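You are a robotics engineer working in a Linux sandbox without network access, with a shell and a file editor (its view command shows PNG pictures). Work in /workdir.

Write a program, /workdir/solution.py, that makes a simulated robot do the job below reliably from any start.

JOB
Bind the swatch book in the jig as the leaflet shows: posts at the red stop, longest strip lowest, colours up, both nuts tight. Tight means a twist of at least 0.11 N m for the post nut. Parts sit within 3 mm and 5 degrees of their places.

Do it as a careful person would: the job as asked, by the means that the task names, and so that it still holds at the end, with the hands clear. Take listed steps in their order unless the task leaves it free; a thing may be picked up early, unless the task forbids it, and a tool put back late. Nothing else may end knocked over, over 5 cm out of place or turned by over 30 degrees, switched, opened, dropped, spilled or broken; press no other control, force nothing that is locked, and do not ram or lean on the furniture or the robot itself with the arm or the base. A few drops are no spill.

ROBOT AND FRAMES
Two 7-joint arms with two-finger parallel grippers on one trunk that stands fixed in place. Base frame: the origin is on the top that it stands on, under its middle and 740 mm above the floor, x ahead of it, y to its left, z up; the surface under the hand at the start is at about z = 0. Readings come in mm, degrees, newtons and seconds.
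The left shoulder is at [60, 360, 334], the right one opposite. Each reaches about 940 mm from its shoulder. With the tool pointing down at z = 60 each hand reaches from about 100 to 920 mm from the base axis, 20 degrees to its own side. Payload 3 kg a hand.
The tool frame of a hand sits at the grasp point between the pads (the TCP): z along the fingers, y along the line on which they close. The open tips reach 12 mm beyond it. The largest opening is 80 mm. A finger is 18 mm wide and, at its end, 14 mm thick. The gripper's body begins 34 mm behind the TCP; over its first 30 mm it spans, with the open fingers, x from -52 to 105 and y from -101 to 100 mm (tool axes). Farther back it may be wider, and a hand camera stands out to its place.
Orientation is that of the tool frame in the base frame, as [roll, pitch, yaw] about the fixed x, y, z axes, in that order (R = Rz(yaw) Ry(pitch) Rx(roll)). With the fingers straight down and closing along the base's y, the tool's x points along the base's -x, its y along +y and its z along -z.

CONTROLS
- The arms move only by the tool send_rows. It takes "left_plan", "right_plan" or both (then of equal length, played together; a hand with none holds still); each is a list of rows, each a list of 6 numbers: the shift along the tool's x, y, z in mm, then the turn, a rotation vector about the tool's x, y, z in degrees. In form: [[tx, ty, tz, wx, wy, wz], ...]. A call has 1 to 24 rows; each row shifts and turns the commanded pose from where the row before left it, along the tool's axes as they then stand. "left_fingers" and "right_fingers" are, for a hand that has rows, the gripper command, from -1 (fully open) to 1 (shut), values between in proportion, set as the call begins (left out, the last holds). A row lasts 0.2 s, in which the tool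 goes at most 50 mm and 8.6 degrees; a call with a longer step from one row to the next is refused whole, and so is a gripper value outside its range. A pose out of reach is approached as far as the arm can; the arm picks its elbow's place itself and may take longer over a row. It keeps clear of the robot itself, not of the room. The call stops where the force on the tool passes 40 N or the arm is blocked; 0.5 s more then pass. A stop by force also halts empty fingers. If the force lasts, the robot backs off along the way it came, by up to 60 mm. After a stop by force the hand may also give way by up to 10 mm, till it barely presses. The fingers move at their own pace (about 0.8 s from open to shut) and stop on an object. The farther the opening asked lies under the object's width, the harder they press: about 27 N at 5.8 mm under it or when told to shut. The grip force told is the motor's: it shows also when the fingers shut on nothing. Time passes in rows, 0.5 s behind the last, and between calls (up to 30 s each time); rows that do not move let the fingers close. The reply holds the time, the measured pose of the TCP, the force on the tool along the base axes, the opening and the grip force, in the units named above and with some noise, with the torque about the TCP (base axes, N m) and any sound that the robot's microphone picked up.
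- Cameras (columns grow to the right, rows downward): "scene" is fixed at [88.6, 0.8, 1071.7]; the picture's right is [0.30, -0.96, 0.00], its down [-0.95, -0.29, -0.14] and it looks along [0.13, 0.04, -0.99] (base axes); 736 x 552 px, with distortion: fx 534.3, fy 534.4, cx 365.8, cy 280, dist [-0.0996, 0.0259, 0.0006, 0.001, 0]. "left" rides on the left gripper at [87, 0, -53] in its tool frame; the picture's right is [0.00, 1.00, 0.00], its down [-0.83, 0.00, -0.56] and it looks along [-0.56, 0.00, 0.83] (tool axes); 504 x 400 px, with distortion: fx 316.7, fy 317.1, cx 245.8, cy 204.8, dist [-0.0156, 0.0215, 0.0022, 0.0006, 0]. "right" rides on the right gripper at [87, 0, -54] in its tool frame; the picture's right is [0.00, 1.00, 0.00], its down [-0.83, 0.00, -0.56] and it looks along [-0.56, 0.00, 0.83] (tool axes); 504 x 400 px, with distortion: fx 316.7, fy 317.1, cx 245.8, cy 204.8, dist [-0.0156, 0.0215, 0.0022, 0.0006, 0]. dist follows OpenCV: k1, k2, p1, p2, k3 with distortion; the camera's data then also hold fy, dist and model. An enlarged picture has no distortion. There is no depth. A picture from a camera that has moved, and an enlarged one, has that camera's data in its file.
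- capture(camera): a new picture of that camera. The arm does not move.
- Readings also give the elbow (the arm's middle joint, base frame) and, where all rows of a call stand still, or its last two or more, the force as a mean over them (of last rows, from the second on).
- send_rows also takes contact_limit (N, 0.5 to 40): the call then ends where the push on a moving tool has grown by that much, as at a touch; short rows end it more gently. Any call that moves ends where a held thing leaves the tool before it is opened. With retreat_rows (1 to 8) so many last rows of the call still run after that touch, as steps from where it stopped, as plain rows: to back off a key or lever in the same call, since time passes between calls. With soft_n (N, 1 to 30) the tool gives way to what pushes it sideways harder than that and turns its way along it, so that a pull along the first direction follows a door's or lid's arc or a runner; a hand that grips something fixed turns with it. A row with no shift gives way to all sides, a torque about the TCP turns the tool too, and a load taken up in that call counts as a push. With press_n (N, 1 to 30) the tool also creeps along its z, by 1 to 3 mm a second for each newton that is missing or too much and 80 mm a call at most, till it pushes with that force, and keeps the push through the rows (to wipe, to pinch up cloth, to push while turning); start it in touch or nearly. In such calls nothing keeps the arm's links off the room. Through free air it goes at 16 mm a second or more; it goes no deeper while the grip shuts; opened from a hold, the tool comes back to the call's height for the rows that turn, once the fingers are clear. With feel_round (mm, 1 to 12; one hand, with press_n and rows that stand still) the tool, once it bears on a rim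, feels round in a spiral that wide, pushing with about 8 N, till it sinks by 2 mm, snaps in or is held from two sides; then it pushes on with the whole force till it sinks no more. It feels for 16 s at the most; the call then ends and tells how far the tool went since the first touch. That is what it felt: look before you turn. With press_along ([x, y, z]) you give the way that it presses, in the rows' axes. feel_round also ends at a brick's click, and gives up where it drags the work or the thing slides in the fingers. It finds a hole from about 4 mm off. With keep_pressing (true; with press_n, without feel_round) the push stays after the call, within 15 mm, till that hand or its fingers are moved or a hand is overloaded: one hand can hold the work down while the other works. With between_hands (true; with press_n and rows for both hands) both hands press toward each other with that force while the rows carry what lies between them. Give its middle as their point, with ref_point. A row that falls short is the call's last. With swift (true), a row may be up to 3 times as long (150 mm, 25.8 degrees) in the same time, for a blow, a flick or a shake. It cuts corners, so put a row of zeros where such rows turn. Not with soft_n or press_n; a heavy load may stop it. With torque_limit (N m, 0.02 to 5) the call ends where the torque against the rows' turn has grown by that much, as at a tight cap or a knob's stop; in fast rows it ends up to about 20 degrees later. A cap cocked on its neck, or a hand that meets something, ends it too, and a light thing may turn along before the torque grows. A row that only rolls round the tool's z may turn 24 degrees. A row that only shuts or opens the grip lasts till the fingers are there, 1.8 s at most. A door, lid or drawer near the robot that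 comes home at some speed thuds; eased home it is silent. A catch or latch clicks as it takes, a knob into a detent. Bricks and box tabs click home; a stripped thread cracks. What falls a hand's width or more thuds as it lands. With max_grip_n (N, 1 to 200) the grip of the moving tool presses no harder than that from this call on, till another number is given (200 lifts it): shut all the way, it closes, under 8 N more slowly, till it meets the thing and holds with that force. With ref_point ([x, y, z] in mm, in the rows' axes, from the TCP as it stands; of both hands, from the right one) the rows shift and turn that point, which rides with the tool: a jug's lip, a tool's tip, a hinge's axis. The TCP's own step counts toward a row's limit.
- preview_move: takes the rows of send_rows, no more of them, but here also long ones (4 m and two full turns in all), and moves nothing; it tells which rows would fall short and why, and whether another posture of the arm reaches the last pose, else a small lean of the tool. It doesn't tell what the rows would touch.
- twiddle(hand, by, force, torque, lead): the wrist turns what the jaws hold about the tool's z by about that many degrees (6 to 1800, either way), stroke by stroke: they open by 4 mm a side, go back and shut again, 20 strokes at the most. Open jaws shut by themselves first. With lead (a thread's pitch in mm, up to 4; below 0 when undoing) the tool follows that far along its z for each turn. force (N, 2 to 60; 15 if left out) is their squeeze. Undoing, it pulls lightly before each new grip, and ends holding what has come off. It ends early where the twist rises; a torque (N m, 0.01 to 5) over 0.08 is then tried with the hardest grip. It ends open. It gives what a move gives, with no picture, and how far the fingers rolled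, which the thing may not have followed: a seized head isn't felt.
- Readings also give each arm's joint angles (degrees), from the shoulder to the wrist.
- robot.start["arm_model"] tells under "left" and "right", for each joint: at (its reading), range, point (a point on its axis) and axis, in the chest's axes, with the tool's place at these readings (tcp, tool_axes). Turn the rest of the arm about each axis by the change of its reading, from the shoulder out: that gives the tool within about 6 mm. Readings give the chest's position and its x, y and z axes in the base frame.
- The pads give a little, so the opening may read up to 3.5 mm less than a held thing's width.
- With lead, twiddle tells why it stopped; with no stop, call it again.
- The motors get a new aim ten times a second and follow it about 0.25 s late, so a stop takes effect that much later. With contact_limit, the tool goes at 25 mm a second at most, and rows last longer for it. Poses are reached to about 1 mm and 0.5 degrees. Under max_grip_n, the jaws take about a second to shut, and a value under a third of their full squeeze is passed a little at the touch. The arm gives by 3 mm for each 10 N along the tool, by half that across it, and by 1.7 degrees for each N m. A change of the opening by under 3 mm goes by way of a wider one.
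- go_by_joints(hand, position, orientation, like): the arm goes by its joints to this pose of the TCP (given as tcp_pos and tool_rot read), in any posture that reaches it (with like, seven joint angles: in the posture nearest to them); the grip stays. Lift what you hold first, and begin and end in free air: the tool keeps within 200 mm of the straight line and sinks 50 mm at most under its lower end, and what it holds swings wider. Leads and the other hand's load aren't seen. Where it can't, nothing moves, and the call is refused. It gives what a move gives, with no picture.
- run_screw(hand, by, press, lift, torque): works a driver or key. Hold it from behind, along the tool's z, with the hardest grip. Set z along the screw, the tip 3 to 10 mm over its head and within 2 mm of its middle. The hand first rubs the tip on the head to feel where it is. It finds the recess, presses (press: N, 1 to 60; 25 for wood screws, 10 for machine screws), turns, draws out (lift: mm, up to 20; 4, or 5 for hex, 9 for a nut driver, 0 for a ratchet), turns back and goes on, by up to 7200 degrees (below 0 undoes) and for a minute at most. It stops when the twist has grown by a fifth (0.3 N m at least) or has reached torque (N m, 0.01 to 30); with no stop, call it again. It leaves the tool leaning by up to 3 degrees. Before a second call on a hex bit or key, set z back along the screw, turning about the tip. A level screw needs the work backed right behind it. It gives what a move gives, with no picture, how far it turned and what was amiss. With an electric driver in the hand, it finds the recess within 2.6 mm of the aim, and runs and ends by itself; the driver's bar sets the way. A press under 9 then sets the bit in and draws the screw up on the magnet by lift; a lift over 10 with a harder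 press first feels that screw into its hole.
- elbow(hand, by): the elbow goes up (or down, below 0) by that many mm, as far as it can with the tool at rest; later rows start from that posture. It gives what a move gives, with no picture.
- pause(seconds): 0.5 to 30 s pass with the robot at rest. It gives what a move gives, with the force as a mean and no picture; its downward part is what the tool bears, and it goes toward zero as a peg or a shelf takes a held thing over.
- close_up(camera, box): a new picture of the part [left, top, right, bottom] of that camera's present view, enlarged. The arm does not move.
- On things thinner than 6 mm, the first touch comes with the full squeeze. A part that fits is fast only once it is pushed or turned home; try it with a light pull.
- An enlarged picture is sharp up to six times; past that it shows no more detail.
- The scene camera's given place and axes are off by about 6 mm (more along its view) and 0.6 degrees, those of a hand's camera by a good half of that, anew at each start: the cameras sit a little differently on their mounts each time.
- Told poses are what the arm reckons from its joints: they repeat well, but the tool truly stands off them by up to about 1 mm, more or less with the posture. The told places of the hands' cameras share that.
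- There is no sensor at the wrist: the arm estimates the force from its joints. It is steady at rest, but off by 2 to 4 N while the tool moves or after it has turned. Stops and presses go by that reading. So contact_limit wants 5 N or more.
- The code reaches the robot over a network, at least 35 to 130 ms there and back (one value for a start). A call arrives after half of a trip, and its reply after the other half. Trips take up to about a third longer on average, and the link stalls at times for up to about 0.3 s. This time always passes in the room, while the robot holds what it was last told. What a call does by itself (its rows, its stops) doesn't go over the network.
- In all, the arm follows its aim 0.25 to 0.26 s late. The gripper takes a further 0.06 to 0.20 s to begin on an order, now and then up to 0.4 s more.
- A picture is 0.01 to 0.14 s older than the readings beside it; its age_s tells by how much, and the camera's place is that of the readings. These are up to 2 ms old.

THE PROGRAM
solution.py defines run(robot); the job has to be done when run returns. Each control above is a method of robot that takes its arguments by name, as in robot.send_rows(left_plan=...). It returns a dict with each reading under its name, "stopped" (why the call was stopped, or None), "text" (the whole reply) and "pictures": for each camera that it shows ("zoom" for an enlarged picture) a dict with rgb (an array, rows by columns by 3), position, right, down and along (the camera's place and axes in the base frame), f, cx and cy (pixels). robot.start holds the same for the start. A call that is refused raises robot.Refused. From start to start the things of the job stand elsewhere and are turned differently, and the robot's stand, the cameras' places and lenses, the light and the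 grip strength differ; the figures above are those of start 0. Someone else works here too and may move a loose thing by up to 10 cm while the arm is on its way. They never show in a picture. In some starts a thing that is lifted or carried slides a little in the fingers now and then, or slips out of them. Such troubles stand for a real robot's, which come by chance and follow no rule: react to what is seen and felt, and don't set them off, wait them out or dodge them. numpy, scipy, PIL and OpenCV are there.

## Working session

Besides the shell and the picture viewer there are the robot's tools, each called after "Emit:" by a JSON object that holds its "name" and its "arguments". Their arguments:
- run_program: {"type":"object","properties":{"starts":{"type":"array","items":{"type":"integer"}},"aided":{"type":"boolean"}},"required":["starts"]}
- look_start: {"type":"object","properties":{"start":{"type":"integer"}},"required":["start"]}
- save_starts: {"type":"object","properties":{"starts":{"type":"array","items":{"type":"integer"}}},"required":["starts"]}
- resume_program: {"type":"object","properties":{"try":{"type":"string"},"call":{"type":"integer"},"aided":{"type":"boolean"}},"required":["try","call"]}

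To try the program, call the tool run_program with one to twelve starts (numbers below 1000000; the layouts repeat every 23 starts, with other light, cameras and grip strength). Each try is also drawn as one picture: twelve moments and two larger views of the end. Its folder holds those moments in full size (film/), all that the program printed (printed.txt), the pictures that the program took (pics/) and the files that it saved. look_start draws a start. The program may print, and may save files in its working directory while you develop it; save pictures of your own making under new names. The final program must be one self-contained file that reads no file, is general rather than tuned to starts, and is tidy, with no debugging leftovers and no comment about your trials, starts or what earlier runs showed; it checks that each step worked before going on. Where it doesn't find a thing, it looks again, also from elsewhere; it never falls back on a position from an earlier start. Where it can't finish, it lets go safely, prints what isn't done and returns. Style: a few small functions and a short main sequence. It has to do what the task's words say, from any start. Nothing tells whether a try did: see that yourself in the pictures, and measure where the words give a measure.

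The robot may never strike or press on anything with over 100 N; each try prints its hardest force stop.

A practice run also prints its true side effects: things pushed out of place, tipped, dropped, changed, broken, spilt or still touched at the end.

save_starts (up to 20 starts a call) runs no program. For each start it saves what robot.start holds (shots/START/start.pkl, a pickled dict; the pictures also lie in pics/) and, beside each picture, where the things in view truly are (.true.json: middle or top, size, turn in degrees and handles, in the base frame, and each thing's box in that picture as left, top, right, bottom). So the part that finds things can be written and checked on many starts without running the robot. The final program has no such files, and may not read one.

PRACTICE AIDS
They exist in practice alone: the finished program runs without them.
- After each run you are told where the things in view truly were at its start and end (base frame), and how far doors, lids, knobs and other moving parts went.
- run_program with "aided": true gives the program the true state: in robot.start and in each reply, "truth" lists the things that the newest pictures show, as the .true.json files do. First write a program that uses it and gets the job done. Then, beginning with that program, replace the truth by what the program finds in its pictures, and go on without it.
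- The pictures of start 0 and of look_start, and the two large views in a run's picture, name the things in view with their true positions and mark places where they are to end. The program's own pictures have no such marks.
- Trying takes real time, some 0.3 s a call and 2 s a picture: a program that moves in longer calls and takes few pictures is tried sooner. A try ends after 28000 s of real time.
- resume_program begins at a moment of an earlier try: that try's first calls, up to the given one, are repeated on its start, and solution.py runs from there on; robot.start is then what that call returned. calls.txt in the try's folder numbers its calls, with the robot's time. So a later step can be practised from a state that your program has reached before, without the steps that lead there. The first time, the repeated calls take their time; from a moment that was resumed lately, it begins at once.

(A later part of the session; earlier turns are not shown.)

```bash
cd /workdir && wc -l src/*.py && cat src/a_head.py src/b_vision.py
```

```text
  131 src/a_head.py
  363 src/b_vision.py
  203 src/c_arm.py
  157 src/d_bench.py
  219 src/e_plan.py
  323 src/f_task.py
 1396 total
"""Binds the swatch book: back cover into the jig, strips and front cover onto its posts, two nuts.

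Lengths are in mm, angles in degrees; a pose is a 4 x 4 matrix in the base frame. The frame of a
plate sits in the middle of its top face, x pointing to the end with the holes. The jig's frame
sits on the table, x pointing to the red stop. A nut's frame sits in the middle of its foot.
"""
from collections import namedtuple
from itertools import product

import cv2
import numpy as np
from scipy.ndimage import gaussian_filter1d
from scipy.spatial.transform import Rotation

Part = namedtuple("Part", "name paint length")
PLATES = [Part("back cover", "black", 176), Part("purple strip", "purple", 165),
          Part("blue strip", "blue", 154), Part("teal strip", "teal", 143),
          Part("green strip", "green", 132), Part("yellow strip", "yellow", 121),
          Part("orange strip", "orange", 110), Part("red strip", "red", 99),
          Part("front cover", "white", 88)]
NUTS = [Part("first nut", "brass", 23.4), Part("second nut", "brass", 23.4)]
BACK, FRONT = PLATES[0], PLATES[-1]
WIDTH, THICK = 50.0, 3.0
HOLES, HOLE_RADIUS = (16.0, 68.0), 3.5          # measured from the end of a plate
POST_HEIGHT = 34.0                              # above the back cover
BED_HEIGHT, STOP_HEIGHT = 16.0, 19.4
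RAIL_HEIGHT, BOARD_HEIGHT = 12.0, 3.0           # of the racks at both ends of the jig and the rest behind it
NUT_PROFILE = ((8.5, 0), (8.5, 4), (11.7, 11), (11.7, 21.5), (10.5, 23))    # radius, height
NUT_MIDDLE, NUT_KNURL = 11.6, 16.0              # heights above its foot
WORK_AREA = (560.0, 330.0)                      # how far parts may lie from the jig, along and across it
PITCH, TWIST = 1.0, 0.16                        # of the thread; N m to which a nut is tightened

AIMS = ((0, 0), (0, 0), (0, 1.6), (0, -1.6), (1.6, 0), (-1.6, 0))           # tried in turn over a post
RUB = 3.0                                       # how far the back cover is rubbed about between the stops
CARRY = 90.0                                    # height of the TCP on its way
DETOUR = 60.0                                   # cost of setting a part down for another grip
BLOCKED = 1000.0                                # cost of a grip that the fingers cannot get to
FLOORS = (0, 9, 20, 31, 43)                     # heights at which a stray part is sought
# Rounds of looking over the table: x and z of the TCP, lean of the tool, and the places along y.
LOOKOUTS = ((360, 440, 27, (640, 330, 20, -290)), (330, 380, 42, (760, 460, 160, -140, -440)),
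            (430, 330, 22, (-420, -180, 60, 300, 540, 780)))
TIPPING = 70.0                                  # turn of the hand that sets a toppled nut up
PRESS_OPENING = 16.0                            # of the fingers as they slide a plate
FINGER_TIP, FINGER_THICK = 12.0, 14.2
# Edges of the finger at +y as its camera sees them, y counted from the face of the pad.
FINGER_EDGES = (((6.4, 9, 11.55), (6.4, 1, 11.55)), ((8.8, 14.15, -4), (8.8, 14.1, 7)),
                ((-8.8, 0, 0), (-8.8, 0, -5.2)), ((-8.8, 1, -5.67), (-8.8, 7, -5.67)),
                ((9, 22.9, -17), (9, 16, -7)), ((-9, 8.42, -7), (-9, 13.53, -17)))

TABLE_RGB = np.array([0.87, 1.0, 0.81])
# Ranges of hue, saturation and brightness (that of the table nearby is 1).
PAINTS = {"table": ((65, 150), (0.10, 0.31), (0, 9)), "red": ((-20, 12), (0.35, 1), (0.3, 9)),
          "orange": ((13, 28), (0.5, 1), (0.8, 9)), "yellow": ((38, 62), (0.45, 1), (0.9, 9)),
          "green": ((95, 140), (0.31, 1), (0.6, 9)), "teal": ((160, 198), (0.3, 1), (0.4, 9)),
          "blue": ((205, 245), (0.3, 1), (0.4, 9)), "purple": ((250, 300), (0.22, 1), (0.3, 9)),
          "brass": ((33, 62), (0.38, 1), (0, 9)),
          "black": ((-40, 320), (0, 0.2), (0, 0.62)), "grey": ((-40, 320), (0, 0.12), (0.5, 1.3)),
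          "white": ((-40, 320), (0, 0.13), (1.15, 9)), "underside": ((-40, 320), (0, 0.14), (0.9, 9)),
          "paper": ((25, 75), (0.04, 0.2), (0.95, 9))}


class Unfinished(Exception):
    """A step could not be done."""


# ---------------------------------------------------------------- geometry

def shift(x=0.0, y=0.0, z=0.0):
    pose = np.eye(4)
    pose[:3, 3] = x, y, z
    return pose


def turn(x=0.0, y=0.0, z=0.0):
    pose = np.eye(4)
    pose[:3, :3] = Rotation.from_rotvec([x, y, z], degrees=True).as_matrix()
    return pose


def inverse(pose):
    return np.linalg.inv(pose)


def apply(pose, points):
    return np.asarray(points, float) @ pose[:3, :3].T + pose[:3, 3]


def between(first, second):
    """Shift and rotation vector that lead from one pose to another, in the axes of the first."""
    step = inverse(first) @ second
    return np.r_[step[:3, 3], Rotation.from_matrix(step[:3, :3]).as_rotvec(degrees=True)]


def heading(pose):
    return np.degrees(np.arctan2(-pose[0, 1], pose[1, 1]))


def tilt(pose):
    return np.degrees(np.arccos(min(1.0, abs(pose[2, 2]))))


def level(pose, z=None):
    return shift(pose[0, 3], pose[1, 3], pose[2, 3] if z is None else z) @ turn(z=heading(pose))


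def raised(pose, z=CARRY):
    return shift(z=max(0.0, z - pose[2, 3])) @ pose


def close(first, second, distance, angle):
    way = between(first, second)
    return np.linalg.norm(way[:3]) < distance and np.linalg.norm(way[3:]) < angle


def wrap(angle, middle=0.0):
    return (angle - middle + 180) % 360 - 180 + middle


def grid(xs, ys, zs=(0.0,)):
    return np.stack(np.meshgrid(xs, ys, zs, indexing="ij"), -1).reshape(-1, 3).astype(float)


def upper_face(plate):
    """The frame of whichever face of a plate is up."""
    return plate if plate[2, 2] > 0 else plate @ FLIP


DOWN = turn(y=180)
FLIP = shift(z=-THICK) @ turn(x=180)                        # from one face of a plate to the other
BRASSY_STEPS = grid((-33, -11), (-25, 25), (12, 18))        # what shows of the bound yellow and orange strips


# ---------------------------------------------------------------- pictures

class View:
    """An undistorted picture, the pose of its camera, and which of its pixels the robot hides."""

    def __init__(self, picture, camera, balance, blocks):
        self.rgb = picture["rgb"].astype(np.float32) * np.float32(balance)
        self.focal, self.centre = picture["f"], np.array([picture["cx"], picture["cy"]])
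        self.camera = camera
        self.smooth = cv2.GaussianBlur(self.rgb, (0, 0), 0.8)
        self.clear = np.pad(np.ones_like(self.rgb[2:-2, 2:-2, 0]), 2)
        for corners in blocks:
            self.hide(corners)
        self.hsv = cv2.cvtColor(self.smooth, cv2.COLOR_RGB2HSV)
        self.hsv[..., 0] = wrap(self.hsv[..., 0], 140)
        self.hsv[..., 2] /= 255
        self.hsv[..., 2] /= self.table_light()

    def hide(self, points):
        hull = cv2.convexHull(np.int32(np.clip(self.project(points), -1e4, 1e4)))
        cv2.fillConvexPoly(self.clear, hull, 0)
        cv2.polylines(self.clear, [hull], True, 0, 5)

    def table_light(self):
        """The brightness of the table round each pixel."""
        table, value = self.paint("table"), self.hsv[..., 2]
        mean = ((table * value).sum() + 0.5) / (table.sum() + 1)
        spread = [cv2.blur(cv2.blur(image, (61, 61)), (61, 61)) for image in (table * value, table)]
        return (spread[0] + 0.02 * mean) / (spread[1] + 0.02)

    def paint(self, name, any_light=False):
        hue, saturation, brightness = PAINTS[name]
        low, high = np.array([hue, saturation, (0, 9) if any_light else brightness], np.float32).T
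        return cv2.inRange(self.hsv, low, high) / np.float32(255) * self.clear

    def project(self, points):
        local = apply(inverse(self.camera), points)
        return local[..., :2] / np.maximum(local[..., 2:], 1) * self.focal + self.centre

    def in_line(self, first, second):
        """Whether two places lie within 18 mm of one line of sight."""
        ray, other = (pose[:3, 3] - self.camera[:3, 3] for pose in (first, second))
        return np.linalg.norm(np.cross(ray, other)) < 18 * np.linalg.norm(ray)

    def shows(self, image, points):
        """The values of an image of this view at points of the room; 0 outside it."""
        return sample(image, self.project(points))


def sample(image, pixels):
    pixels = np.clip(pixels, -1e4, 1e4).astype(np.float32)
    if pixels.ndim == 2:
        return sample(image, pixels[None])[0]
    return cv2.remap(image, pixels[..., 0], pixels[..., 1], cv2.INTER_LINEAR)


def white_balance(picture):
    """Gains that give the table its own colour."""
    rgb = cv2.GaussianBlur(picture["rgb"].astype(np.float32), (0, 0), 1.5)
    table = cv2.inRange(cv2.cvtColor(rgb, cv2.COLOR_RGB2HSV), (58, 0.11, 40), (170, 0.45, 245)) > 0
    if table.mean() < 0.05:
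        return np.ones(3)
    colour = np.median(rgb[table], axis=0)
    return TABLE_RGB * colour[1] / colour


# ---------------------------------------------------------------- outlines
# An outline is a function of the eye's place in the thing's frame. It gives groups of edge points
# (point, tangent, drop to the other edge of a side face in sight), each group with its paint.

def line(start, end, count):
    start, end = np.array(start, float), np.array(end, float)
    steps = (np.arange(count)[:, None] + 1) / (count + 1)
    tangent = (end - start) / np.linalg.norm(end - start)
    return np.c_[start + steps * (end - start), np.tile(tangent, (count, 1)), np.zeros(count)]


def with_sides(edges, eye, height):
    outward = np.cross(edges[:, 3:6], (0, 0, 1))
    edges[:, 6] = height * (((eye - edges[:, :3]) * outward).sum(1) > 0)
    return edges


def at_foot(edges):
    """Moves edge points down their side faces, to where a plate stands out against what is behind it."""
    return edges - edges[:, 6:] * (0, 0, 1, 0, 0, 0, 2)


def polygon(corners, z, spacing):
    sides = zip(corners, corners[1:] + corners[:1])
    return np.vstack([line((*a, z), (*b, z), max(1, int(np.hypot(*np.subtract(a, b)) / spacing)))
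                      for a, b in sides])


def rectangle(length, width, z, spacing):
    x, y = length / 2, width / 2
    return polygon([(-x, -y), (x, -y), (x, y), (-x, y)], z, spacing)


def ring(x, z, radius, count):
    angle = np.linspace(0, -2 * np.pi, count, endpoint=False)
    cos, sin, zero = np.cos(angle), np.sin(angle), np.zeros(count)
    return np.c_[x + radius * cos, radius * sin, z + zero, sin, -cos, zero, zero]


def silhouette(profile, x, eye, count):
    """Edge points round an upright turned part."""
    points = np.vstack([ring(x, z, radius, 48)[:, :3] for radius, z in profile])
    ahead = points.mean(0) - eye
    right = np.cross(ahead, (0.01, 0.02, 1))
    axes = np.array([right, np.cross(ahead, right), ahead])
    seen = (points - eye) @ (axes.T / np.linalg.norm(axes, axis=1))
    flat = seen[:, :2] / seen[:, 2:]
    hull = cv2.convexHull(np.float32(1000 * flat), clockwise=True, returnPoints=False).ravel()
    hull = np.r_[hull, hull[0]]
    run = np.r_[0, np.cumsum(np.linalg.norm(np.diff(flat[hull], axis=0), axis=1))]
    at = np.linspace(0, run[-1], count, endpoint=False)
    here, onward = (np.stack([np.interp(s, run, axis) for axis in points[hull].T], 1)
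                    for s in (at, at + run[-1] / 300))
    tangent = (onward - here) / np.linalg.norm(onward - here, axis=1, keepdims=True)
    return np.c_[here, tangent, np.zeros(count)]


def hole_places(plate):
    return [plate.length / 2 - distance for distance in HOLES]


def posts_outline(covered, places):
    profile = ((3, covered), (3, POST_HEIGHT - 5), (1.7, POST_HEIGHT))
    return lambda eye: [(silhouette(profile, x, eye, 30), "brass") for x in places]


def plate_outline(plate):
    def outline(eye):
        rim = at_foot(with_sides(rectangle(plate.length, WIDTH, 0, 3), eye, THICK))
        if plate is BACK:
            return [(rim, plate.paint)] + posts_outline(0, hole_places(BACK))(eye)
        holes = [with_sides(ring(x, 0, HOLE_RADIUS, 16), eye, THICK) for x in hole_places(plate)]
        return [(edges, plate.paint) for edges in [rim] + holes]
    return outline


def jig_outline(eye):
    half = [(95.8, 30.85), (70.1, 30.85), (70.1, 25.85), (88.8, 25.85)]
    red = polygon(half + [(x, -y) for x, y in reversed(half)], STOP_HEIGHT, 2.5)
    grey = red * (-1, -1, 1, -1, -1, 1, 1)
    return [(with_sides(rectangle(209.6, 90, 6.8, 8), eye, 7), None),
            (with_sides(rectangle(169.6, 39.6, BED_HEIGHT, 8), eye, 9), None),
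            (with_sides(red, eye, 12), "red"), (with_sides(grey, eye, 12), None)]


def nut_outline(eye):
    return [(silhouette(NUT_PROFILE, 0, eye, 60), "brass")]


def fingers_outline(opening):
    right = np.vstack([line(start, end, 10) for start, end in FINGER_EDGES])
    right[:, 1] += opening / 2
    return lambda eye: [(right, None), (right * (1, -1, 1, -1, 1, -1, 1), None)]


ARM_FOOT = np.r_[ring(0, 0, 80, 24), ring(0, 40, 76, 24)][:, :3]


def finger_blocks(tool, opening):
    """The corners of the tip and of the shank of either finger."""
    tip = grid((-9, 9), (0, 14.5), (-6, 12))
    shank = np.r_[grid((-10, 10), (7, 15.5), [-5]), grid((-11, 11), (22, 36), [-34])]
    return [apply(tool, (block + (0, opening / 2, 0)) * (1, side, 1))
            for block in (tip, shank) for side in (1, -1)]


# ---------------------------------------------------------------- fitting outlines to pictures

Fit = namedtuple("Fit", "pose quality support")


def find_edges(view, pose, edges, inside, reach):
    """Seeks each edge point's edge across the outline: gives pixel, normal and whether found."""
    points = apply(pose, edges[:, :3])
    pixels = view.project(points)
    along = view.project(points + 0.05 * edges[:, 3:6] @ pose[:3, :3].T) - pixels
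    normal = along[:, ::-1] * (-1, 1) / (np.linalg.norm(along, axis=1, keepdims=True) + 1e-9)
    steps = np.arange(-np.ceil(reach) - 1, np.ceil(reach) + 1.1, 0.5)
    track = pixels[:, None] + steps[:, None] * normal[:, None]
    slope = gaussian_filter1d(np.sqrt(sample(view.smooth, track) + 10), 1.0, axis=1, order=1)
    slope = np.linalg.norm(slope, axis=2)
    before, at, after = slope[:, :-2], slope[:, 1:-1], slope[:, 2:]
    track, steps = track[:, 1:-1], steps[1:-1]
    score = np.sqrt(at) * (at >= before) * (at > after) * (at > 0.06) * (sample(view.clear, track) > 0.9)
    score *= 1 - 0.4 * (steps / steps[-1]) ** 2
    if inside is not None:
        score *= 0.3 + sample(inside, track - 2 * normal[:, None]) * (
            1 - 0.5 * sample(inside, track + 2 * normal[:, None]))
    best = np.arange(len(edges)), score.argmax(1)
    peak = (before - after)[best] / np.minimum((before - 2 * at + after)[best], -1e-9) / 4
    return track[best] + np.clip(peak, -0.25, 0.25)[:, None] * normal, normal, score[best] > 0


def misses(view, pose, edges, targets, normal):
    """By how many pixels each point misses its edge, and how that changes with the pose."""
    upper, lower = edges[:, :3], edges[:, :3] - edges[:, 6:] * (0, 0, 1)
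    miss = [((view.project(apply(pose, points)) - targets) * normal).sum(1) for points in (upper, lower)]
    is_lower = abs(miss[1]) < abs(miss[0])
    points, miss = np.where(is_lower[:, None], lower, upper), np.where(is_lower, miss[1], miss[0])
    nudges = [axis + 0 * points for axis in np.eye(3)]
    nudges += [np.radians(np.cross(axis, points)) for axis in np.eye(3)]
    moved = ((view.project(apply(pose, points + 0.01 * np.array(nudges))) - targets) * normal).sum(2)
    return miss, np.c_[(moved - miss).T / 0.01, np.ones(len(miss))]


def fit_outline(view, outline, guess, doubt, reach):
    """Moves an outline from a guess onto the picture's edges.

    doubt is how far each of the six coordinates may be off, reach how far off (mm) an edge is
    sought. A seventh unknown takes up the swelling of the outline by blur. The quality is the
    share of the points in sight that end on an edge, as a mean over the groups of the outline.
    The support ranks rival fits: it grows with each group that is seen to fit.
    """
    scale = view.focal / np.linalg.norm(guess[:3, 3] - view.camera[:3, 3])
    finest = max(2.0, 0.6 * scale)
    stiffness = np.diag(np.r_[doubt, 0.4] ** -2.0)
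    pose, swelling, paints = guess, 0.0, {None: None}
    for span in np.r_[np.geomspace(max(reach * scale, finest), finest, 5), finest]:
        groups = outline(apply(inverse(pose), view.camera[:3, 3]))
        paints.update({paint: view.paint(paint) for _, paint in groups if paint not in paints})
        finds = [find_edges(view, pose, edges, paints[paint], span) for edges, paint in groups]
        targets, normal, found = (np.concatenate(part) for part in zip(*finds))
        edges = np.vstack([edges for edges, _ in groups])
        for tolerance in span * np.array([0.6, 0.3, 0.2]):
            miss, slopes = misses(view, pose, edges, targets - swelling * normal, normal)
            weight = found * np.where(edges[:, 6], 0.3, 1) / (1 + (miss / tolerance) ** 2) ** 2
            weighted = slopes.T * weight * (2 / span) ** 2
            pull = stiffness @ np.r_[between(guess, pose), swelling]
            step = -np.linalg.solve(weighted @ slopes + stiffness, weighted @ miss + pull)
            pose, swelling = pose @ shift(*step[:3]) @ turn(*step[3:6]), swelling + step[6]
    in_sight = view.shows(view.clear, apply(pose, edges[:, :3])) > 0.9
    hit = found & in_sight & (abs(miss) < 0.4 * finest)
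    cuts = np.cumsum([len(edges) for edges, _ in groups])[:-1]
    shares = [hits.sum() / seen.sum() for hits, seen in zip(np.split(hit, cuts), np.split(in_sight, cuts))
              if seen.mean() > 0.3]
    return Fit(pose, np.mean(shares) if shares else 0.0, sum(shares) - 0.35 * len(shares) - 0.1 * abs(swelling))


def best_fit(view, outline, guesses, doubt, reach):
    fits = [fit_outline(view, outline, guess, doubt, reach) for guess in guesses]
    return max(fits, key=lambda fit: fit.support, default=Fit(None, 0.0, 0.0))


# ---------------------------------------------------------------- finding things

CELL = 2.5
MAP_X, MAP_Y = np.arange(-60, 620, CELL), np.arange(-700, 1000, CELL)


def from_above(view, image, z):
    """An image of the view, laid onto the level plane at a height."""
    return view.shows(image, grid(MAP_X, MAP_Y, [z]).reshape(len(MAP_X), len(MAP_Y), 3))


def match(layers, z, angles, count, least):
    """The best level poses of a pattern: layers are pairs of a map and a weight function of x, y."""
    cells = np.argwhere(sum(image for image, _ in layers) > 0.5)
    if len(cells) == 0:
        return []
    low, high = cells.min(0), cells.max(0) + 1
    x, y = np.mgrid[-50:51, -50:51] * CELL
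    scores = []
    for angle in np.radians(angles):
        along, across = x * np.cos(angle) + y * np.sin(angle), y * np.cos(angle) - x * np.sin(angle)
        scores.append(sum(cv2.filter2D(image[low[0]:high[0], low[1]:high[1]], -1,
                                       np.float32(weights(along, across)), borderType=cv2.BORDER_CONSTANT)
                          for image, weights in layers))
    best, turned, poses = np.max(scores, 0), np.argmax(scores, 0), []
    while len(poses) < count and best.max() > least:
        i, j = np.unravel_index(best.argmax(), best.shape)
        poses.append(shift(MAP_X[low[0] + i], MAP_Y[low[1] + j], z) @ turn(z=angles[turned[i, j]]))
        best[max(i - 8, 0):i + 9, max(j - 8, 0):j + 9] = 0
    return poses


def patch(length, width, rim=8):
    """Weights that ask for a filled rectangle with an empty rim."""
    def weights(x, y):
        beyond = np.maximum(abs(x) - length / 2, abs(y) - width / 2)
        inner, outer = beyond < 0, (beyond > 2) & (beyond < 2 + rim)
        return inner / inner.sum() - outer / outer.sum()
    return weights


def painted(view, part, pose):
    """The share of the part in sight that has its paint, in light or shade."""
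    spots = apply(pose, grid((-5, 0, 5), (-5, 0, 5), (8, 12, 16)) if part in NUTS
                  else grid(np.linspace(-0.45, 0.45, 16) * part.length, (-18, -9, 9, 18)))
    return view.shows(view.paint(part.paint, True), spots).sum() / max(view.shows(view.clear, spots).sum(), 8)


def has_title(view, pose):
    """Whether the print of the front cover shows on a plate; None if that spot is out of sight."""
    spots = apply(pose, grid(range(-7, 14), range(10, 23)))
    light = view.shows(view.rgb[..., 1], spots).reshape(21, 13).mean(0)
    if view.shows(view.clear, spots).mean() < 0.9:
        return None
    return light[4:10].min() < 0.88 * min(light[:4].max(), light[10:].max())


def lookalikes(part, pose):
    """The poses in which a part covers much the same place."""
    if part not in NUTS:
        return [pose, pose @ turn(z=180)]
    middle = shift(*apply(pose, (0, 0, NUT_MIDDLE)))
    ways = [(0, 0), (0, 180)] + [(yaw, 90) for yaw in range(0, 360, 30)]
    return [middle @ turn(z=yaw) @ turn(y=pitch) @ shift(z=-NUT_MIDDLE) for yaw, pitch in ways]


def fit_nut(view, guess, reach):
    doubt = (reach, reach, 1, 0.3, 0.3, 0.1) if tilt(guess) < 45 else (1, reach, reach, 12, 0.3, 0.1)
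    return fit_outline(view, nut_outline, guess, doubt, min(reach, 5))


def fit_part(view, part, guesses, reach=8, least=0.58):
    """The best fit of a part from some guesses, or None if it does not look like that part."""
    if part in NUTS:
        fit = max((fit_nut(view, guess, reach) for guess in guesses),
                  key=lambda fit: fit.support + 0.09 * (fit.pose[2, 2] > 0.7))
        return fit if fit.quality > 0.5 and painted(view, part, fit.pose) > 0.6 else None
    if guesses[0][2, 2] < 0:
        fit = fit_part(view, part._replace(paint="underside"), [guess @ FLIP for guess in guesses], reach, least)
        return fit and fit._replace(pose=fit.pose @ FLIP)
    fit = best_fit(view, plate_outline(part), guesses, reach * np.array([1, 1, 0.75, 1.25, 0.75, 0.75]), reach)
    if fit.quality < (0.45 if part is BACK else least) or fit.pose[2, 3] < -6 or painted(view, part, fit.pose) < 0.5:
        return None
    lowest = apply(fit.pose, rectangle(part.length, WIDTH, -THICK, 3)[:, :3])[:, 2].min()
    return fit._replace(pose=shift(z=max(0.0, -lowest)) @ fit.pose)


def find_part(view, part, floor, overturned):
    """Fits of everything that looks like a part, or like its underside, and lies at about this height."""
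    if part in NUTS:
        painting = from_above(view, view.paint(part.paint), floor + 12)
        guesses = match([(painting, patch(20, 20, 14))], floor, [0], 6, 0.4)
    else:
        painting = from_above(view, view.paint("underside" if overturned else part.paint), floor + 9)
        guesses = match([(painting, patch(part.length, WIDTH))], floor + 9, np.arange(0, 180, 6), 3, 0.45)
    fits = [fit_part(view, part, lookalikes(part, guess @ FLIP if overturned else guess)) for guess in guesses]
    fits = [fit for fit in fits if fit and fit.pose[2, 3] < 70]
    if overturned:
        return [fit for fit in fits if fit.quality > 0.8
                and not any(has_title(view, pose) for pose in lookalikes(part, fit.pose @ FLIP))]
    return [fit for fit in fits if (part not in NUTS or fit.quality > 0.65) and (part is not FRONT or has_title(view, fit.pose))]


def find_jig(view):
    def stop(x, y):
        inner = (x > 70) & (x < 97) & (abs(y) < 32) & ((x > 88) | (abs(y) > 25))
        outer = (x > 50) & (x < 112) & (abs(y) < 20) & (abs(x - 92) > 10)
        return inner / inner.sum() - outer / outer.sum()
    dull = np.maximum(view.paint("grey"), view.paint("black"))
    layers = [(from_above(view, view.paint("red"), 15), stop), (from_above(view, dull, 7), patch(210, 90))]
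    guesses = [level(pose, 0) for pose in match(layers, 0, np.arange(0, 360, 3), 3, 0.7)]
    fit = best_fit(view, jig_outline, guesses, (5, 5, 0.5, 0.1, 0.1, 3), 4)
    return fit if fit.quality > 0.5 else None
```

```bash
cd /workdir && cat src/c_arm.py src/d_bench.py
```

```text
# ---------------------------------------------------------------- an arm

class Arm:
    """One arm with its gripper and camera.

    Its posture is 0 with the wrist between base and hand, as usual. Close to its own base the arm
    only reaches with the wrist swung round beyond the hand, one way (1) or the other (-1).
    """

    def __init__(self, robot, side):
        self.robot, self.side, self.sign = robot, side, 1 if side == "left" else -1
        self.model, self.chest = robot.start["arm_model"][side], shift(*robot.start["chest position"])
        self.shoulder = apply(self.chest, self.model["point"][0])
        self.base = shift(*self.shoulder[:2])
        self.rest = self.base @ turn(z=60 * self.sign) @ shift(360, 0, 300) @ DOWN
        self.ready = shift(460, 180 * self.sign, 330) @ turn(z=-90 * self.sign) @ DOWN
        self.read(robot.start)
        self.lens = robot.start["pictures"][side]
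        camera = shift(*self.lens["position"])
        camera[:3, :3] = Rotation.from_matrix(
            np.c_[self.lens["right"], self.lens["down"], self.lens["along"]]).as_matrix()
        self.mount, self.balance, self.calibrated = inverse(self.pose) @ camera, np.ones(3), False

    def read(self, reply):
        self.pose = shift(*reply[self.side + "_tcp_pos"])
        self.pose[:3, :3] = Rotation.from_euler("xyz", reply[self.side + "_tool_rot"], degrees=True).as_matrix()
        self.opening = reply[self.side + "_gripper_width"]
        self.loaded = self.opening > 12 and reply[self.side + "_gripper_force"] > 5
        self.joints, self.stopped = np.array(reply[self.side + "_joint angles"]), reply.get("stopped")
        self.posture = int(np.sign(self.joints[4])) if abs(self.joints[4]) > 90 and self.joints[5] < 12 else 0
        return reply

    def calibrate(self, picture):
        """Finds from the open fingers in a picture how the camera sits on its mount."""
        guesses = [shift(*self.mount[:3, :3] @ offset) for offset in grid(range(-6, 7, 3), range(-6, 7, 3), (-4, 0, 4))]
        fit = best_fit(View(picture, self.mount, np.ones(3)), fingers_outline(self.opening), guesses,
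                       (4, 4, 4, 0.3, 0.3, 0.3), 2)
        self.balance = white_balance(picture)
        if fit.quality > 0.7:
            self.mount, self.calibrated = inverse(fit.pose) @ self.mount, True

    def look(self):
        box = [0, 0, *self.lens["rgb"].shape[1::-1]]
        picture = self.robot.close_up(camera=self.side, box=box)["pictures"]["zoom"]
        if not self.calibrated:
            self.calibrate(picture)
        feet = [ARM_FOOT + self.base[:3, 3] * (1, side, 1) for side in (1, -1)]
        return View(picture, self.pose @ self.mount, self.balance, finger_blocks(self.pose, self.opening) + feet)

    def tool_at(self, joints):
        pose = shift(*self.model["tcp"])
        pose[:3, :3] = Rotation.from_matrix(np.transpose(self.model["tool_axes"])).as_matrix()
        for point, axis, angle in list(zip(self.model["point"], self.model["axis"], joints - self.model["at"]))[::-1]:
            pose = shift(*point) @ turn(*np.multiply(axis, angle)) @ inverse(shift(*point)) @ pose
        return self.chest @ pose

    def last_joint(self, tool, posture):
        """How far the last joint is from the middle of its range at a tool pose."""
        x, y, _ = apply(inverse(tool), self.shoulder)
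        return wrap(self.sign * np.degrees(np.arctan2(y, x)) + 45 - 115 * posture)

    def bearing(self, pose):
        return np.angle(complex(*(pose[:2, 3] - self.shoulder[:2])), deg=True)

    def twist(self):
        return wrap(self.last_joint(self.pose, self.posture), self.joints[6] + 45)

    def reaches(self, tool, posture):
        x, y, z = apply(inverse(tool), self.shoulder)
        radius, rise, twist = np.hypot(x, y), z + 207, abs(self.last_joint(tool, posture))
        if np.hypot(*(tool[:2, 3] - self.shoulder[:2] * (1, -1))) < 265 or (posture and tool[2, 3] > 135):
            return False
        if posture:
            flange = np.linalg.norm((apply(tool, (0, 0, -200)) - self.shoulder)[:2])
            return min(radius, flange) > max(150, tool[2, 3] + 99) and radius < min(385, 290 - 2.7 * rise) and twist < 124
        return 228 < np.hypot(radius - 88, rise) < 708 and twist < 150

    def postures(self, *tools):
        """The postures that reach all of these tool poses, the present one first."""
        return [posture for posture in (self.posture, 0, 1, -1) if all(self.reaches(tool, posture) for tool in tools)]

    def move(self, *poses, pace=40.0, opening=None, **options):
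        """Goes straight through the poses at pace mm a row; False if it did not get there."""
        path = [self.pose]
        for pose in poses:
            start, way = path[-1], between(path[-1], pose)
            count = int(max(np.linalg.norm(way[:3]) / pace, np.linalg.norm(way[3:]) / 8)) + 1
            path += [start @ shift(*step[:3]) @ turn(*step[3:]) for step in np.linspace(way / count, way, count)]
        if opening is not None:
            options[self.side + "_fingers"] = float(1 - opening / 40)
        for first in range(0, len(path) - 1, 24):
            leg = path[first:first + 25]
            options[self.side + "_plan"] = [between(*pair).tolist() for pair in zip(leg, leg[1:])]
            self.read(self.robot.send_rows(**options))
            if self.stopped or not close(self.pose, leg[-1], 5, 4):
                return False
        return True

    def fingers(self, opening):
        self.move(self.pose, opening=opening)

    def ease(self, tool):
        """Comes down on a pose in short steps, each of which takes out what the last one missed."""
        return all(self.move(shift(z=height) @ tool, pace=15) for height in (7, 4, 2, 0))

    def ascent(self, pose):
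        """Poses up to the carrying height; close to its base the arm must move outward to get there."""
        spoke = pose[:2, 3] - self.shoulder[:2]
        radius = np.linalg.norm(spoke)
        return [raised(pose, min(CARRY, radius - 115)), shift(*spoke * max(0, 205 / radius - 1)) @ raised(pose)]

    def over(self, pose):
        return self.ascent(pose)[-1]

    def lift(self, **options):
        self.move(*self.ascent(self.pose), pace=20, **options)

    def route(self, target):
        """Poses up, round the arm's own base and down, turning the way that the last joint allows."""
        up, down = self.ascent(self.pose), self.ascent(target)[::-1]
        ends = [up[-1], down[0]]
        spokes = [complex(*(end[:2, 3] - self.shoulder[:2])) for end in ends]
        twist = self.last_joint(ends[1], self.posture) - self.twist()
        swing = wrap(heading(ends[1]) - heading(ends[0]), self.sign * twist + np.diff(np.angle(spokes, True))[0])
        lean = between(turn(z=swing) @ ends[0], ends[1])[3:]
        poses = up
        for share in np.linspace(0, 1, 2 + int(max(abs(swing) / 25, abs(spokes[1] - spokes[0]) / 78)))[1:-1]:
            pose = turn(z=share * swing) @ ends[0] @ turn(*share * lean)
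            pose[:3, 3] = (1 - share) * ends[0][:3, 3] + share * ends[1][:3, 3]
            spoke = pose[:2, 3] - self.shoulder[:2]
            pose[:2, 3] += spoke * max(0, (260 if self.posture else 330) / np.linalg.norm(spoke) - 1)
            poses.append(pose)
        return poses + down + [target]

    def stance(self, posture, bearing, twist):
        """The joints that hold the hand low beside the base, in the direction of a bearing."""
        joints = np.array([-74, 14, 84, 154, 149, -28, -28] if posture else [0, -9, 0, 165, 0, 24, 0], float)
        joints[::2] *= posture
        return joints + (-self.sign * bearing, 0, 0, 0, 0, 0, twist - 45)

    def swing(self, joints, tool=None):
        """Goes by the joints, in hops so short that a held part barely tips; a given tool pose is kept."""
        hops = 1 + int(abs(joints - self.joints)[:6].max() / (80 if tool is None and not self.loaded else 30))
        for like in np.linspace(self.joints, joints, hops + 1)[1:]:
            pose = self.tool_at(like) if tool is None else tool
            angles = Rotation.from_matrix(pose[:3, :3]).as_euler("xyz", degrees=True)
            try:
                self.read(self.robot.go_by_joints(hand=self.side, position=pose[:3, 3].tolist(),
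                                                  orientation=angles.tolist(), like=like.tolist()))
            except self.robot.Refused:
                continue

    def is_askew(self):
        return abs(self.joints[4]) < 135 and self.joints[3] > 145 if self.posture else abs(self.joints[[2, 4]]).max() > 60

    def straighten(self):
        """Brings an elbow that has wandered sideways back up, with the tool at rest."""
        joints = self.stance(self.posture, self.bearing(self.pose), self.twist())
        joints[:4] = joints[0] + 44 * self.posture, joints[1], 35 * self.posture, self.joints[3]
        self.swing(joints, self.pose)

    def glide(self, target, opening=None):
        """Follows the route to a pose, straightening the arm where it has wandered or falls short."""
        for attempt in range(3):
            if attempt or (self.posture == 0 and self.is_askew()):
                self.lift()
                self.straighten()
            if self.move(*self.route(target), opening=opening):
                return True
            if self.stopped and "blocked" not in self.stopped:
                break
        return False

    def change_posture(self, posture, target):
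        """Swings the wrist round, off to one side where there is room for it."""
        bearing = 50 if self.pose[1, 3] + target[1, 3] > 2 * self.shoulder[1] else -50
        if self.glide(self.tool_at(self.stance(self.posture, bearing, 58 * (posture - self.posture)))):
            if self.posture == 0 and abs(self.joints[2]) > 45:
                self.straighten()
            self.swing(self.stance(posture, bearing, 58 * (self.posture - posture)))
        return self.posture == posture

    def travel(self, target, *onward, opening=None):
        """Goes to a pose over the things on the table, in a posture that also reaches the onward poses."""
        posture = (self.postures(target, *onward) + self.postures(target) + [self.posture])[0]
        loaded = self.loaded and opening is None
        while posture != self.posture:
            if not self.change_posture(0 if self.posture else posture, target) or loaded > self.loaded:
                return False
        arrived = self.glide(target, opening)
        if arrived and self.posture and self.is_askew() and target[2, 3] > 80:
            self.straighten()
        return arrived

    def hold_out(self):
        """From the ready pose, turns the fingers towards the other hand."""
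        self.straighten()
        return self.move(self.ready @ turn(y=-90) @ shift(z=150))

    def park(self):
        return close(self.pose, self.rest, 20, 20) or self.travel(self.rest) or self.travel(self.rest)


# ---------------------------------------------------------------- the bench

def surface(part):
    """Points on a part, in its own frame."""
    if part in NUTS:
        return np.vstack([ring(0, z, radius, 12)[:, :3] for radius, z in NUT_PROFILE])
    face = grid(np.linspace(-0.5, 0.5, 23) * part.length, np.linspace(-0.5, 0.5, 5) * WIDTH)
    return np.r_[face, grid(hole_places(part), [0], (12, 24, POST_HEIGHT))] if part is BACK else face


def fixtures():
    """Points on the jig, the racks and the rest, in the frame of the jig."""
    racks = [x for x in range(-405, 406, 5) if abs(x) > 120]
    return np.vstack([edges[:, :3] for edges, _ in jig_outline(np.zeros(3))] + [
        grid(racks, (-28, -20, 20, 28), [RAIL_HEIGHT]), grid(racks, (-7, 7), [BOARD_HEIGHT]),
        grid((-64, -56, 56, 64), range(-140, -79, 5), [RAIL_HEIGHT]), grid(range(-50, 51, 10), (-120, -100), [BOARD_HEIGHT])])


def gap(points, low, high):
    """How far the nearest point is from a box."""
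    return np.maximum(low - points, points - high).max(1).min()


def room(obstacles, tool, opening):
    """How much room the open gripper has at a pose, up to 6 mm; the body's counts a quarter."""
    points = apply(inverse(tool), obstacles)
    points[:, 1] = abs(points[:, 1])
    over_table = apply(tool, grid((-52, 105), (-101, 101), [-34]))[:, 2].min() - 6
    return min(gap(points, (-9, -1, -6), (9, opening / 2 + FINGER_THICK, FINGER_TIP - 2)),
               gap(points, (-11, opening / 2 + 7, -34), (11, opening / 2 + 30, -8)),
               gap(points, (-52, -1, -200), (110, 101, -34)) / 4 + 1, over_table / 4, 6)


class Bench:
    """The two arms and what they have seen of the table."""

    def __init__(self, robot):
        self.arms = [Arm(robot, "left"), Arm(robot, "right")]
        self.ground = {paint: np.zeros((len(MAP_X), len(MAP_Y)), np.float32) for paint in ("table", "paper")}
        self.loose, self.bound, self.sought = {}, [], []
        self.jig = self.book = self.fixed = None

    def make_way_for(self, arm):
        if not all(other.park() for other in self.arms if other is not arm):
            raise Unfinished("one arm cannot get out of the other's way")

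    def chart(self, view):
        for paint, image in self.ground.items():
            np.maximum(image, from_above(view, view.paint(paint), 0), out=image)

    def share_of(self, paint, points):
        return sample(self.ground[paint], (points[:, 1::-1] - (MAP_Y[0], MAP_X[0])) / CELL).mean()

    def leaflets(self):
        """Points on the leaflets, which lean back from where the table behind the jig meets paper."""
        foot = np.roll(self.ground["table"], 2, 0) * np.roll(self.ground["paper"], -2, 0) > 0.3
        foot = cv2.morphologyEx(np.uint8(foot), cv2.MORPH_OPEN, np.ones((1, 7)))
        foot = cv2.dilate(foot, np.ones((1, 15))) * (MAP_X > self.jig[0, 3] + 170)[:, None]
        feet = [(MAP_X[column.argmax()] + 5, y) for column, y in zip(foot.T[::4], MAP_Y[::4]) if column.any()]
        return np.reshape([(x + 0.58 * z, y, z) for x, y in feet for z in range(0, 160, 12)], (-1, 3))

    def note_jig(self, views):
        fits = [fit for fit in map(find_jig, views) if fit]
        if fits:
            self.jig = level(max(fits, key=lambda fit: fit.quality).pose, 0)
            self.book = self.jig @ shift(z=BED_HEIGHT + THICK)
            columns = [(arm.base, 104) for arm in self.arms] + [(np.eye(4), 50)]
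            robot = [apply(base, ring(0, z, radius, 24)[:, :3]) for base, radius in columns for z in range(0, 250, 40)]
            self.fixed = np.vstack([apply(self.jig, fixtures()), self.leaflets(), *robot])
        return bool(fits)

    def note_book(self, view):
        """Measures in a close view where the book is, or where the empty jig will hold it."""
        if self.bound:
            covered = THICK * (min(len(self.bound), len(PLATES)) - 1)
            nuts = len(self.bound) - len(PLATES)
            posts = posts_outline(covered, hole_places(BACK)[slice(None) if nuts < 0 else slice(nuts, nuts + 1)])
            guesses = [level(self.book, BED_HEIGHT + THICK) @ shift(*offset) for offset in grid((-3, 0, 3), (-3, 0, 3))]
            rough = best_fit(view, posts, guesses, (1.5, 1.5, 0.1, 0.1, 0.1, 0.3), 2.5).pose
            pose, quality, _ = fit_outline(view, posts, rough, (1.5, 1.5, 0.5, 0.1, 0.1, 0.3), 1.5)
        else:
            pose, quality, _ = best_fit(view, jig_outline, [self.jig @ shift(y=y) for y in (-4, 0, 4)],
                                        (3, 3, 0.7, 0.1, 0.1, 0.6), 4)
            pose = pose @ shift(z=BED_HEIGHT + THICK)
        if quality > 0.5:
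            self.book = level(pose)

    def obstacles(self, but):
        poses = {**self.loose, **{part: self.seat(part) for part in self.bound}}
        return np.vstack([self.fixed] + [apply(pose, surface(part)) for part, pose in poses.items() if part != but])

    def seat(self, part):
        """Where a part belongs."""
        if part in NUTS:
            return self.book @ shift(hole_places(BACK)[NUTS.index(part)], 0, THICK * (len(PLATES) - 1))
        return self.book @ shift((BACK.length - part.length) / 2, 0, THICK * PLATES.index(part))

    def find(self, part, views, floors=(0,)):
        """Seeks a part all over some views, a plate also upside down; a nut is not taken for the other nut."""
        taken = [self.loose.get(nut, self.seat(nut)) for nut in NUTS if part in NUTS and nut != part]
        for view in views * (part in NUTS and len(self.bound) >= len(PLATES)):
            view.hide(apply(self.book, BRASSY_STEPS))
        for overturned in (False, True)[:1 + (part in PLATES[1:])]:
            fits = [fit for view, floor in product(views, floors) for fit in find_part(view, part, floor, overturned)
                    if (abs(between(self.jig, fit.pose)[:2]) < WORK_AREA).all()
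                    and not any(view.in_line(fit.pose, pose) for pose in taken)]
            if fits:
                self.loose[part] = max(fits, key=lambda fit: fit.support).pose
                return True
        return False

    def is_seated(self, part):
        limits = (2.2, 2.2, 2, 2.5, 1, 1.5) if part is BACK else (3, 3, 3, 4, 2, 3) if part in PLATES else (5, 5, 9, 30, 30, 181)
        return (abs(between(self.seat(part), self.loose[part])) < limits).all()

    def sight(self, part, view):
        """Brings the parts in a close view up to date; tells whether this one is there and not yet in its place."""
        self.chart(view)
        for other, pose in list(self.loose.items()):
            in_view = view.shows(view.clear, apply(pose, surface(other))).mean() > 0.6
            fit = fit_part(view, other, lookalikes(other, pose)) if in_view or other == part else None
            if fit:
                self.loose[other] = fit.pose
            elif other == part:
                del self.loose[part]
        if part not in self.loose:
            self.find(part, [view], FLOORS)
        if part in self.loose and self.is_seated(part):
            self.bound.append(part)
            del self.loose[part]
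        return part in self.loose

    def look_from(self, x, y, z, lean):
        arm = self.arms[int(y < 100)]
        self.make_way_for(arm)
        arm.travel(shift(x, y, z) @ DOWN @ turn(y=lean), opening=80)
        view = arm.look()
        self.chart(view)
        return view

    def search(self, part):
        """Looks over the table from above, round after round, till the jig and this part are found."""
        first = self.sought.count(part) % len(LOOKOUTS)
        self.sought.append(part)
        for x, z, lean, ys in LOOKOUTS[first:] + LOOKOUTS[:first]:
            views = [self.look_from(x, y, z, lean) for y in ys]
            if self.jig is None and self.note_jig(views):
                self.note_jig([self.look_from(*self.jig[:2, 3] + (55, 0), 140, 27)])
            if self.jig is not None:
                for missing in PLATES + NUTS:
                    if missing not in self.loose and missing not in self.bound:
                        self.find(missing, views)
                if part in self.loose or self.find(part, views, FLOORS):
                    return
        raise Unfinished("I cannot find " + ("the jig" if self.jig is None else "it"))
```

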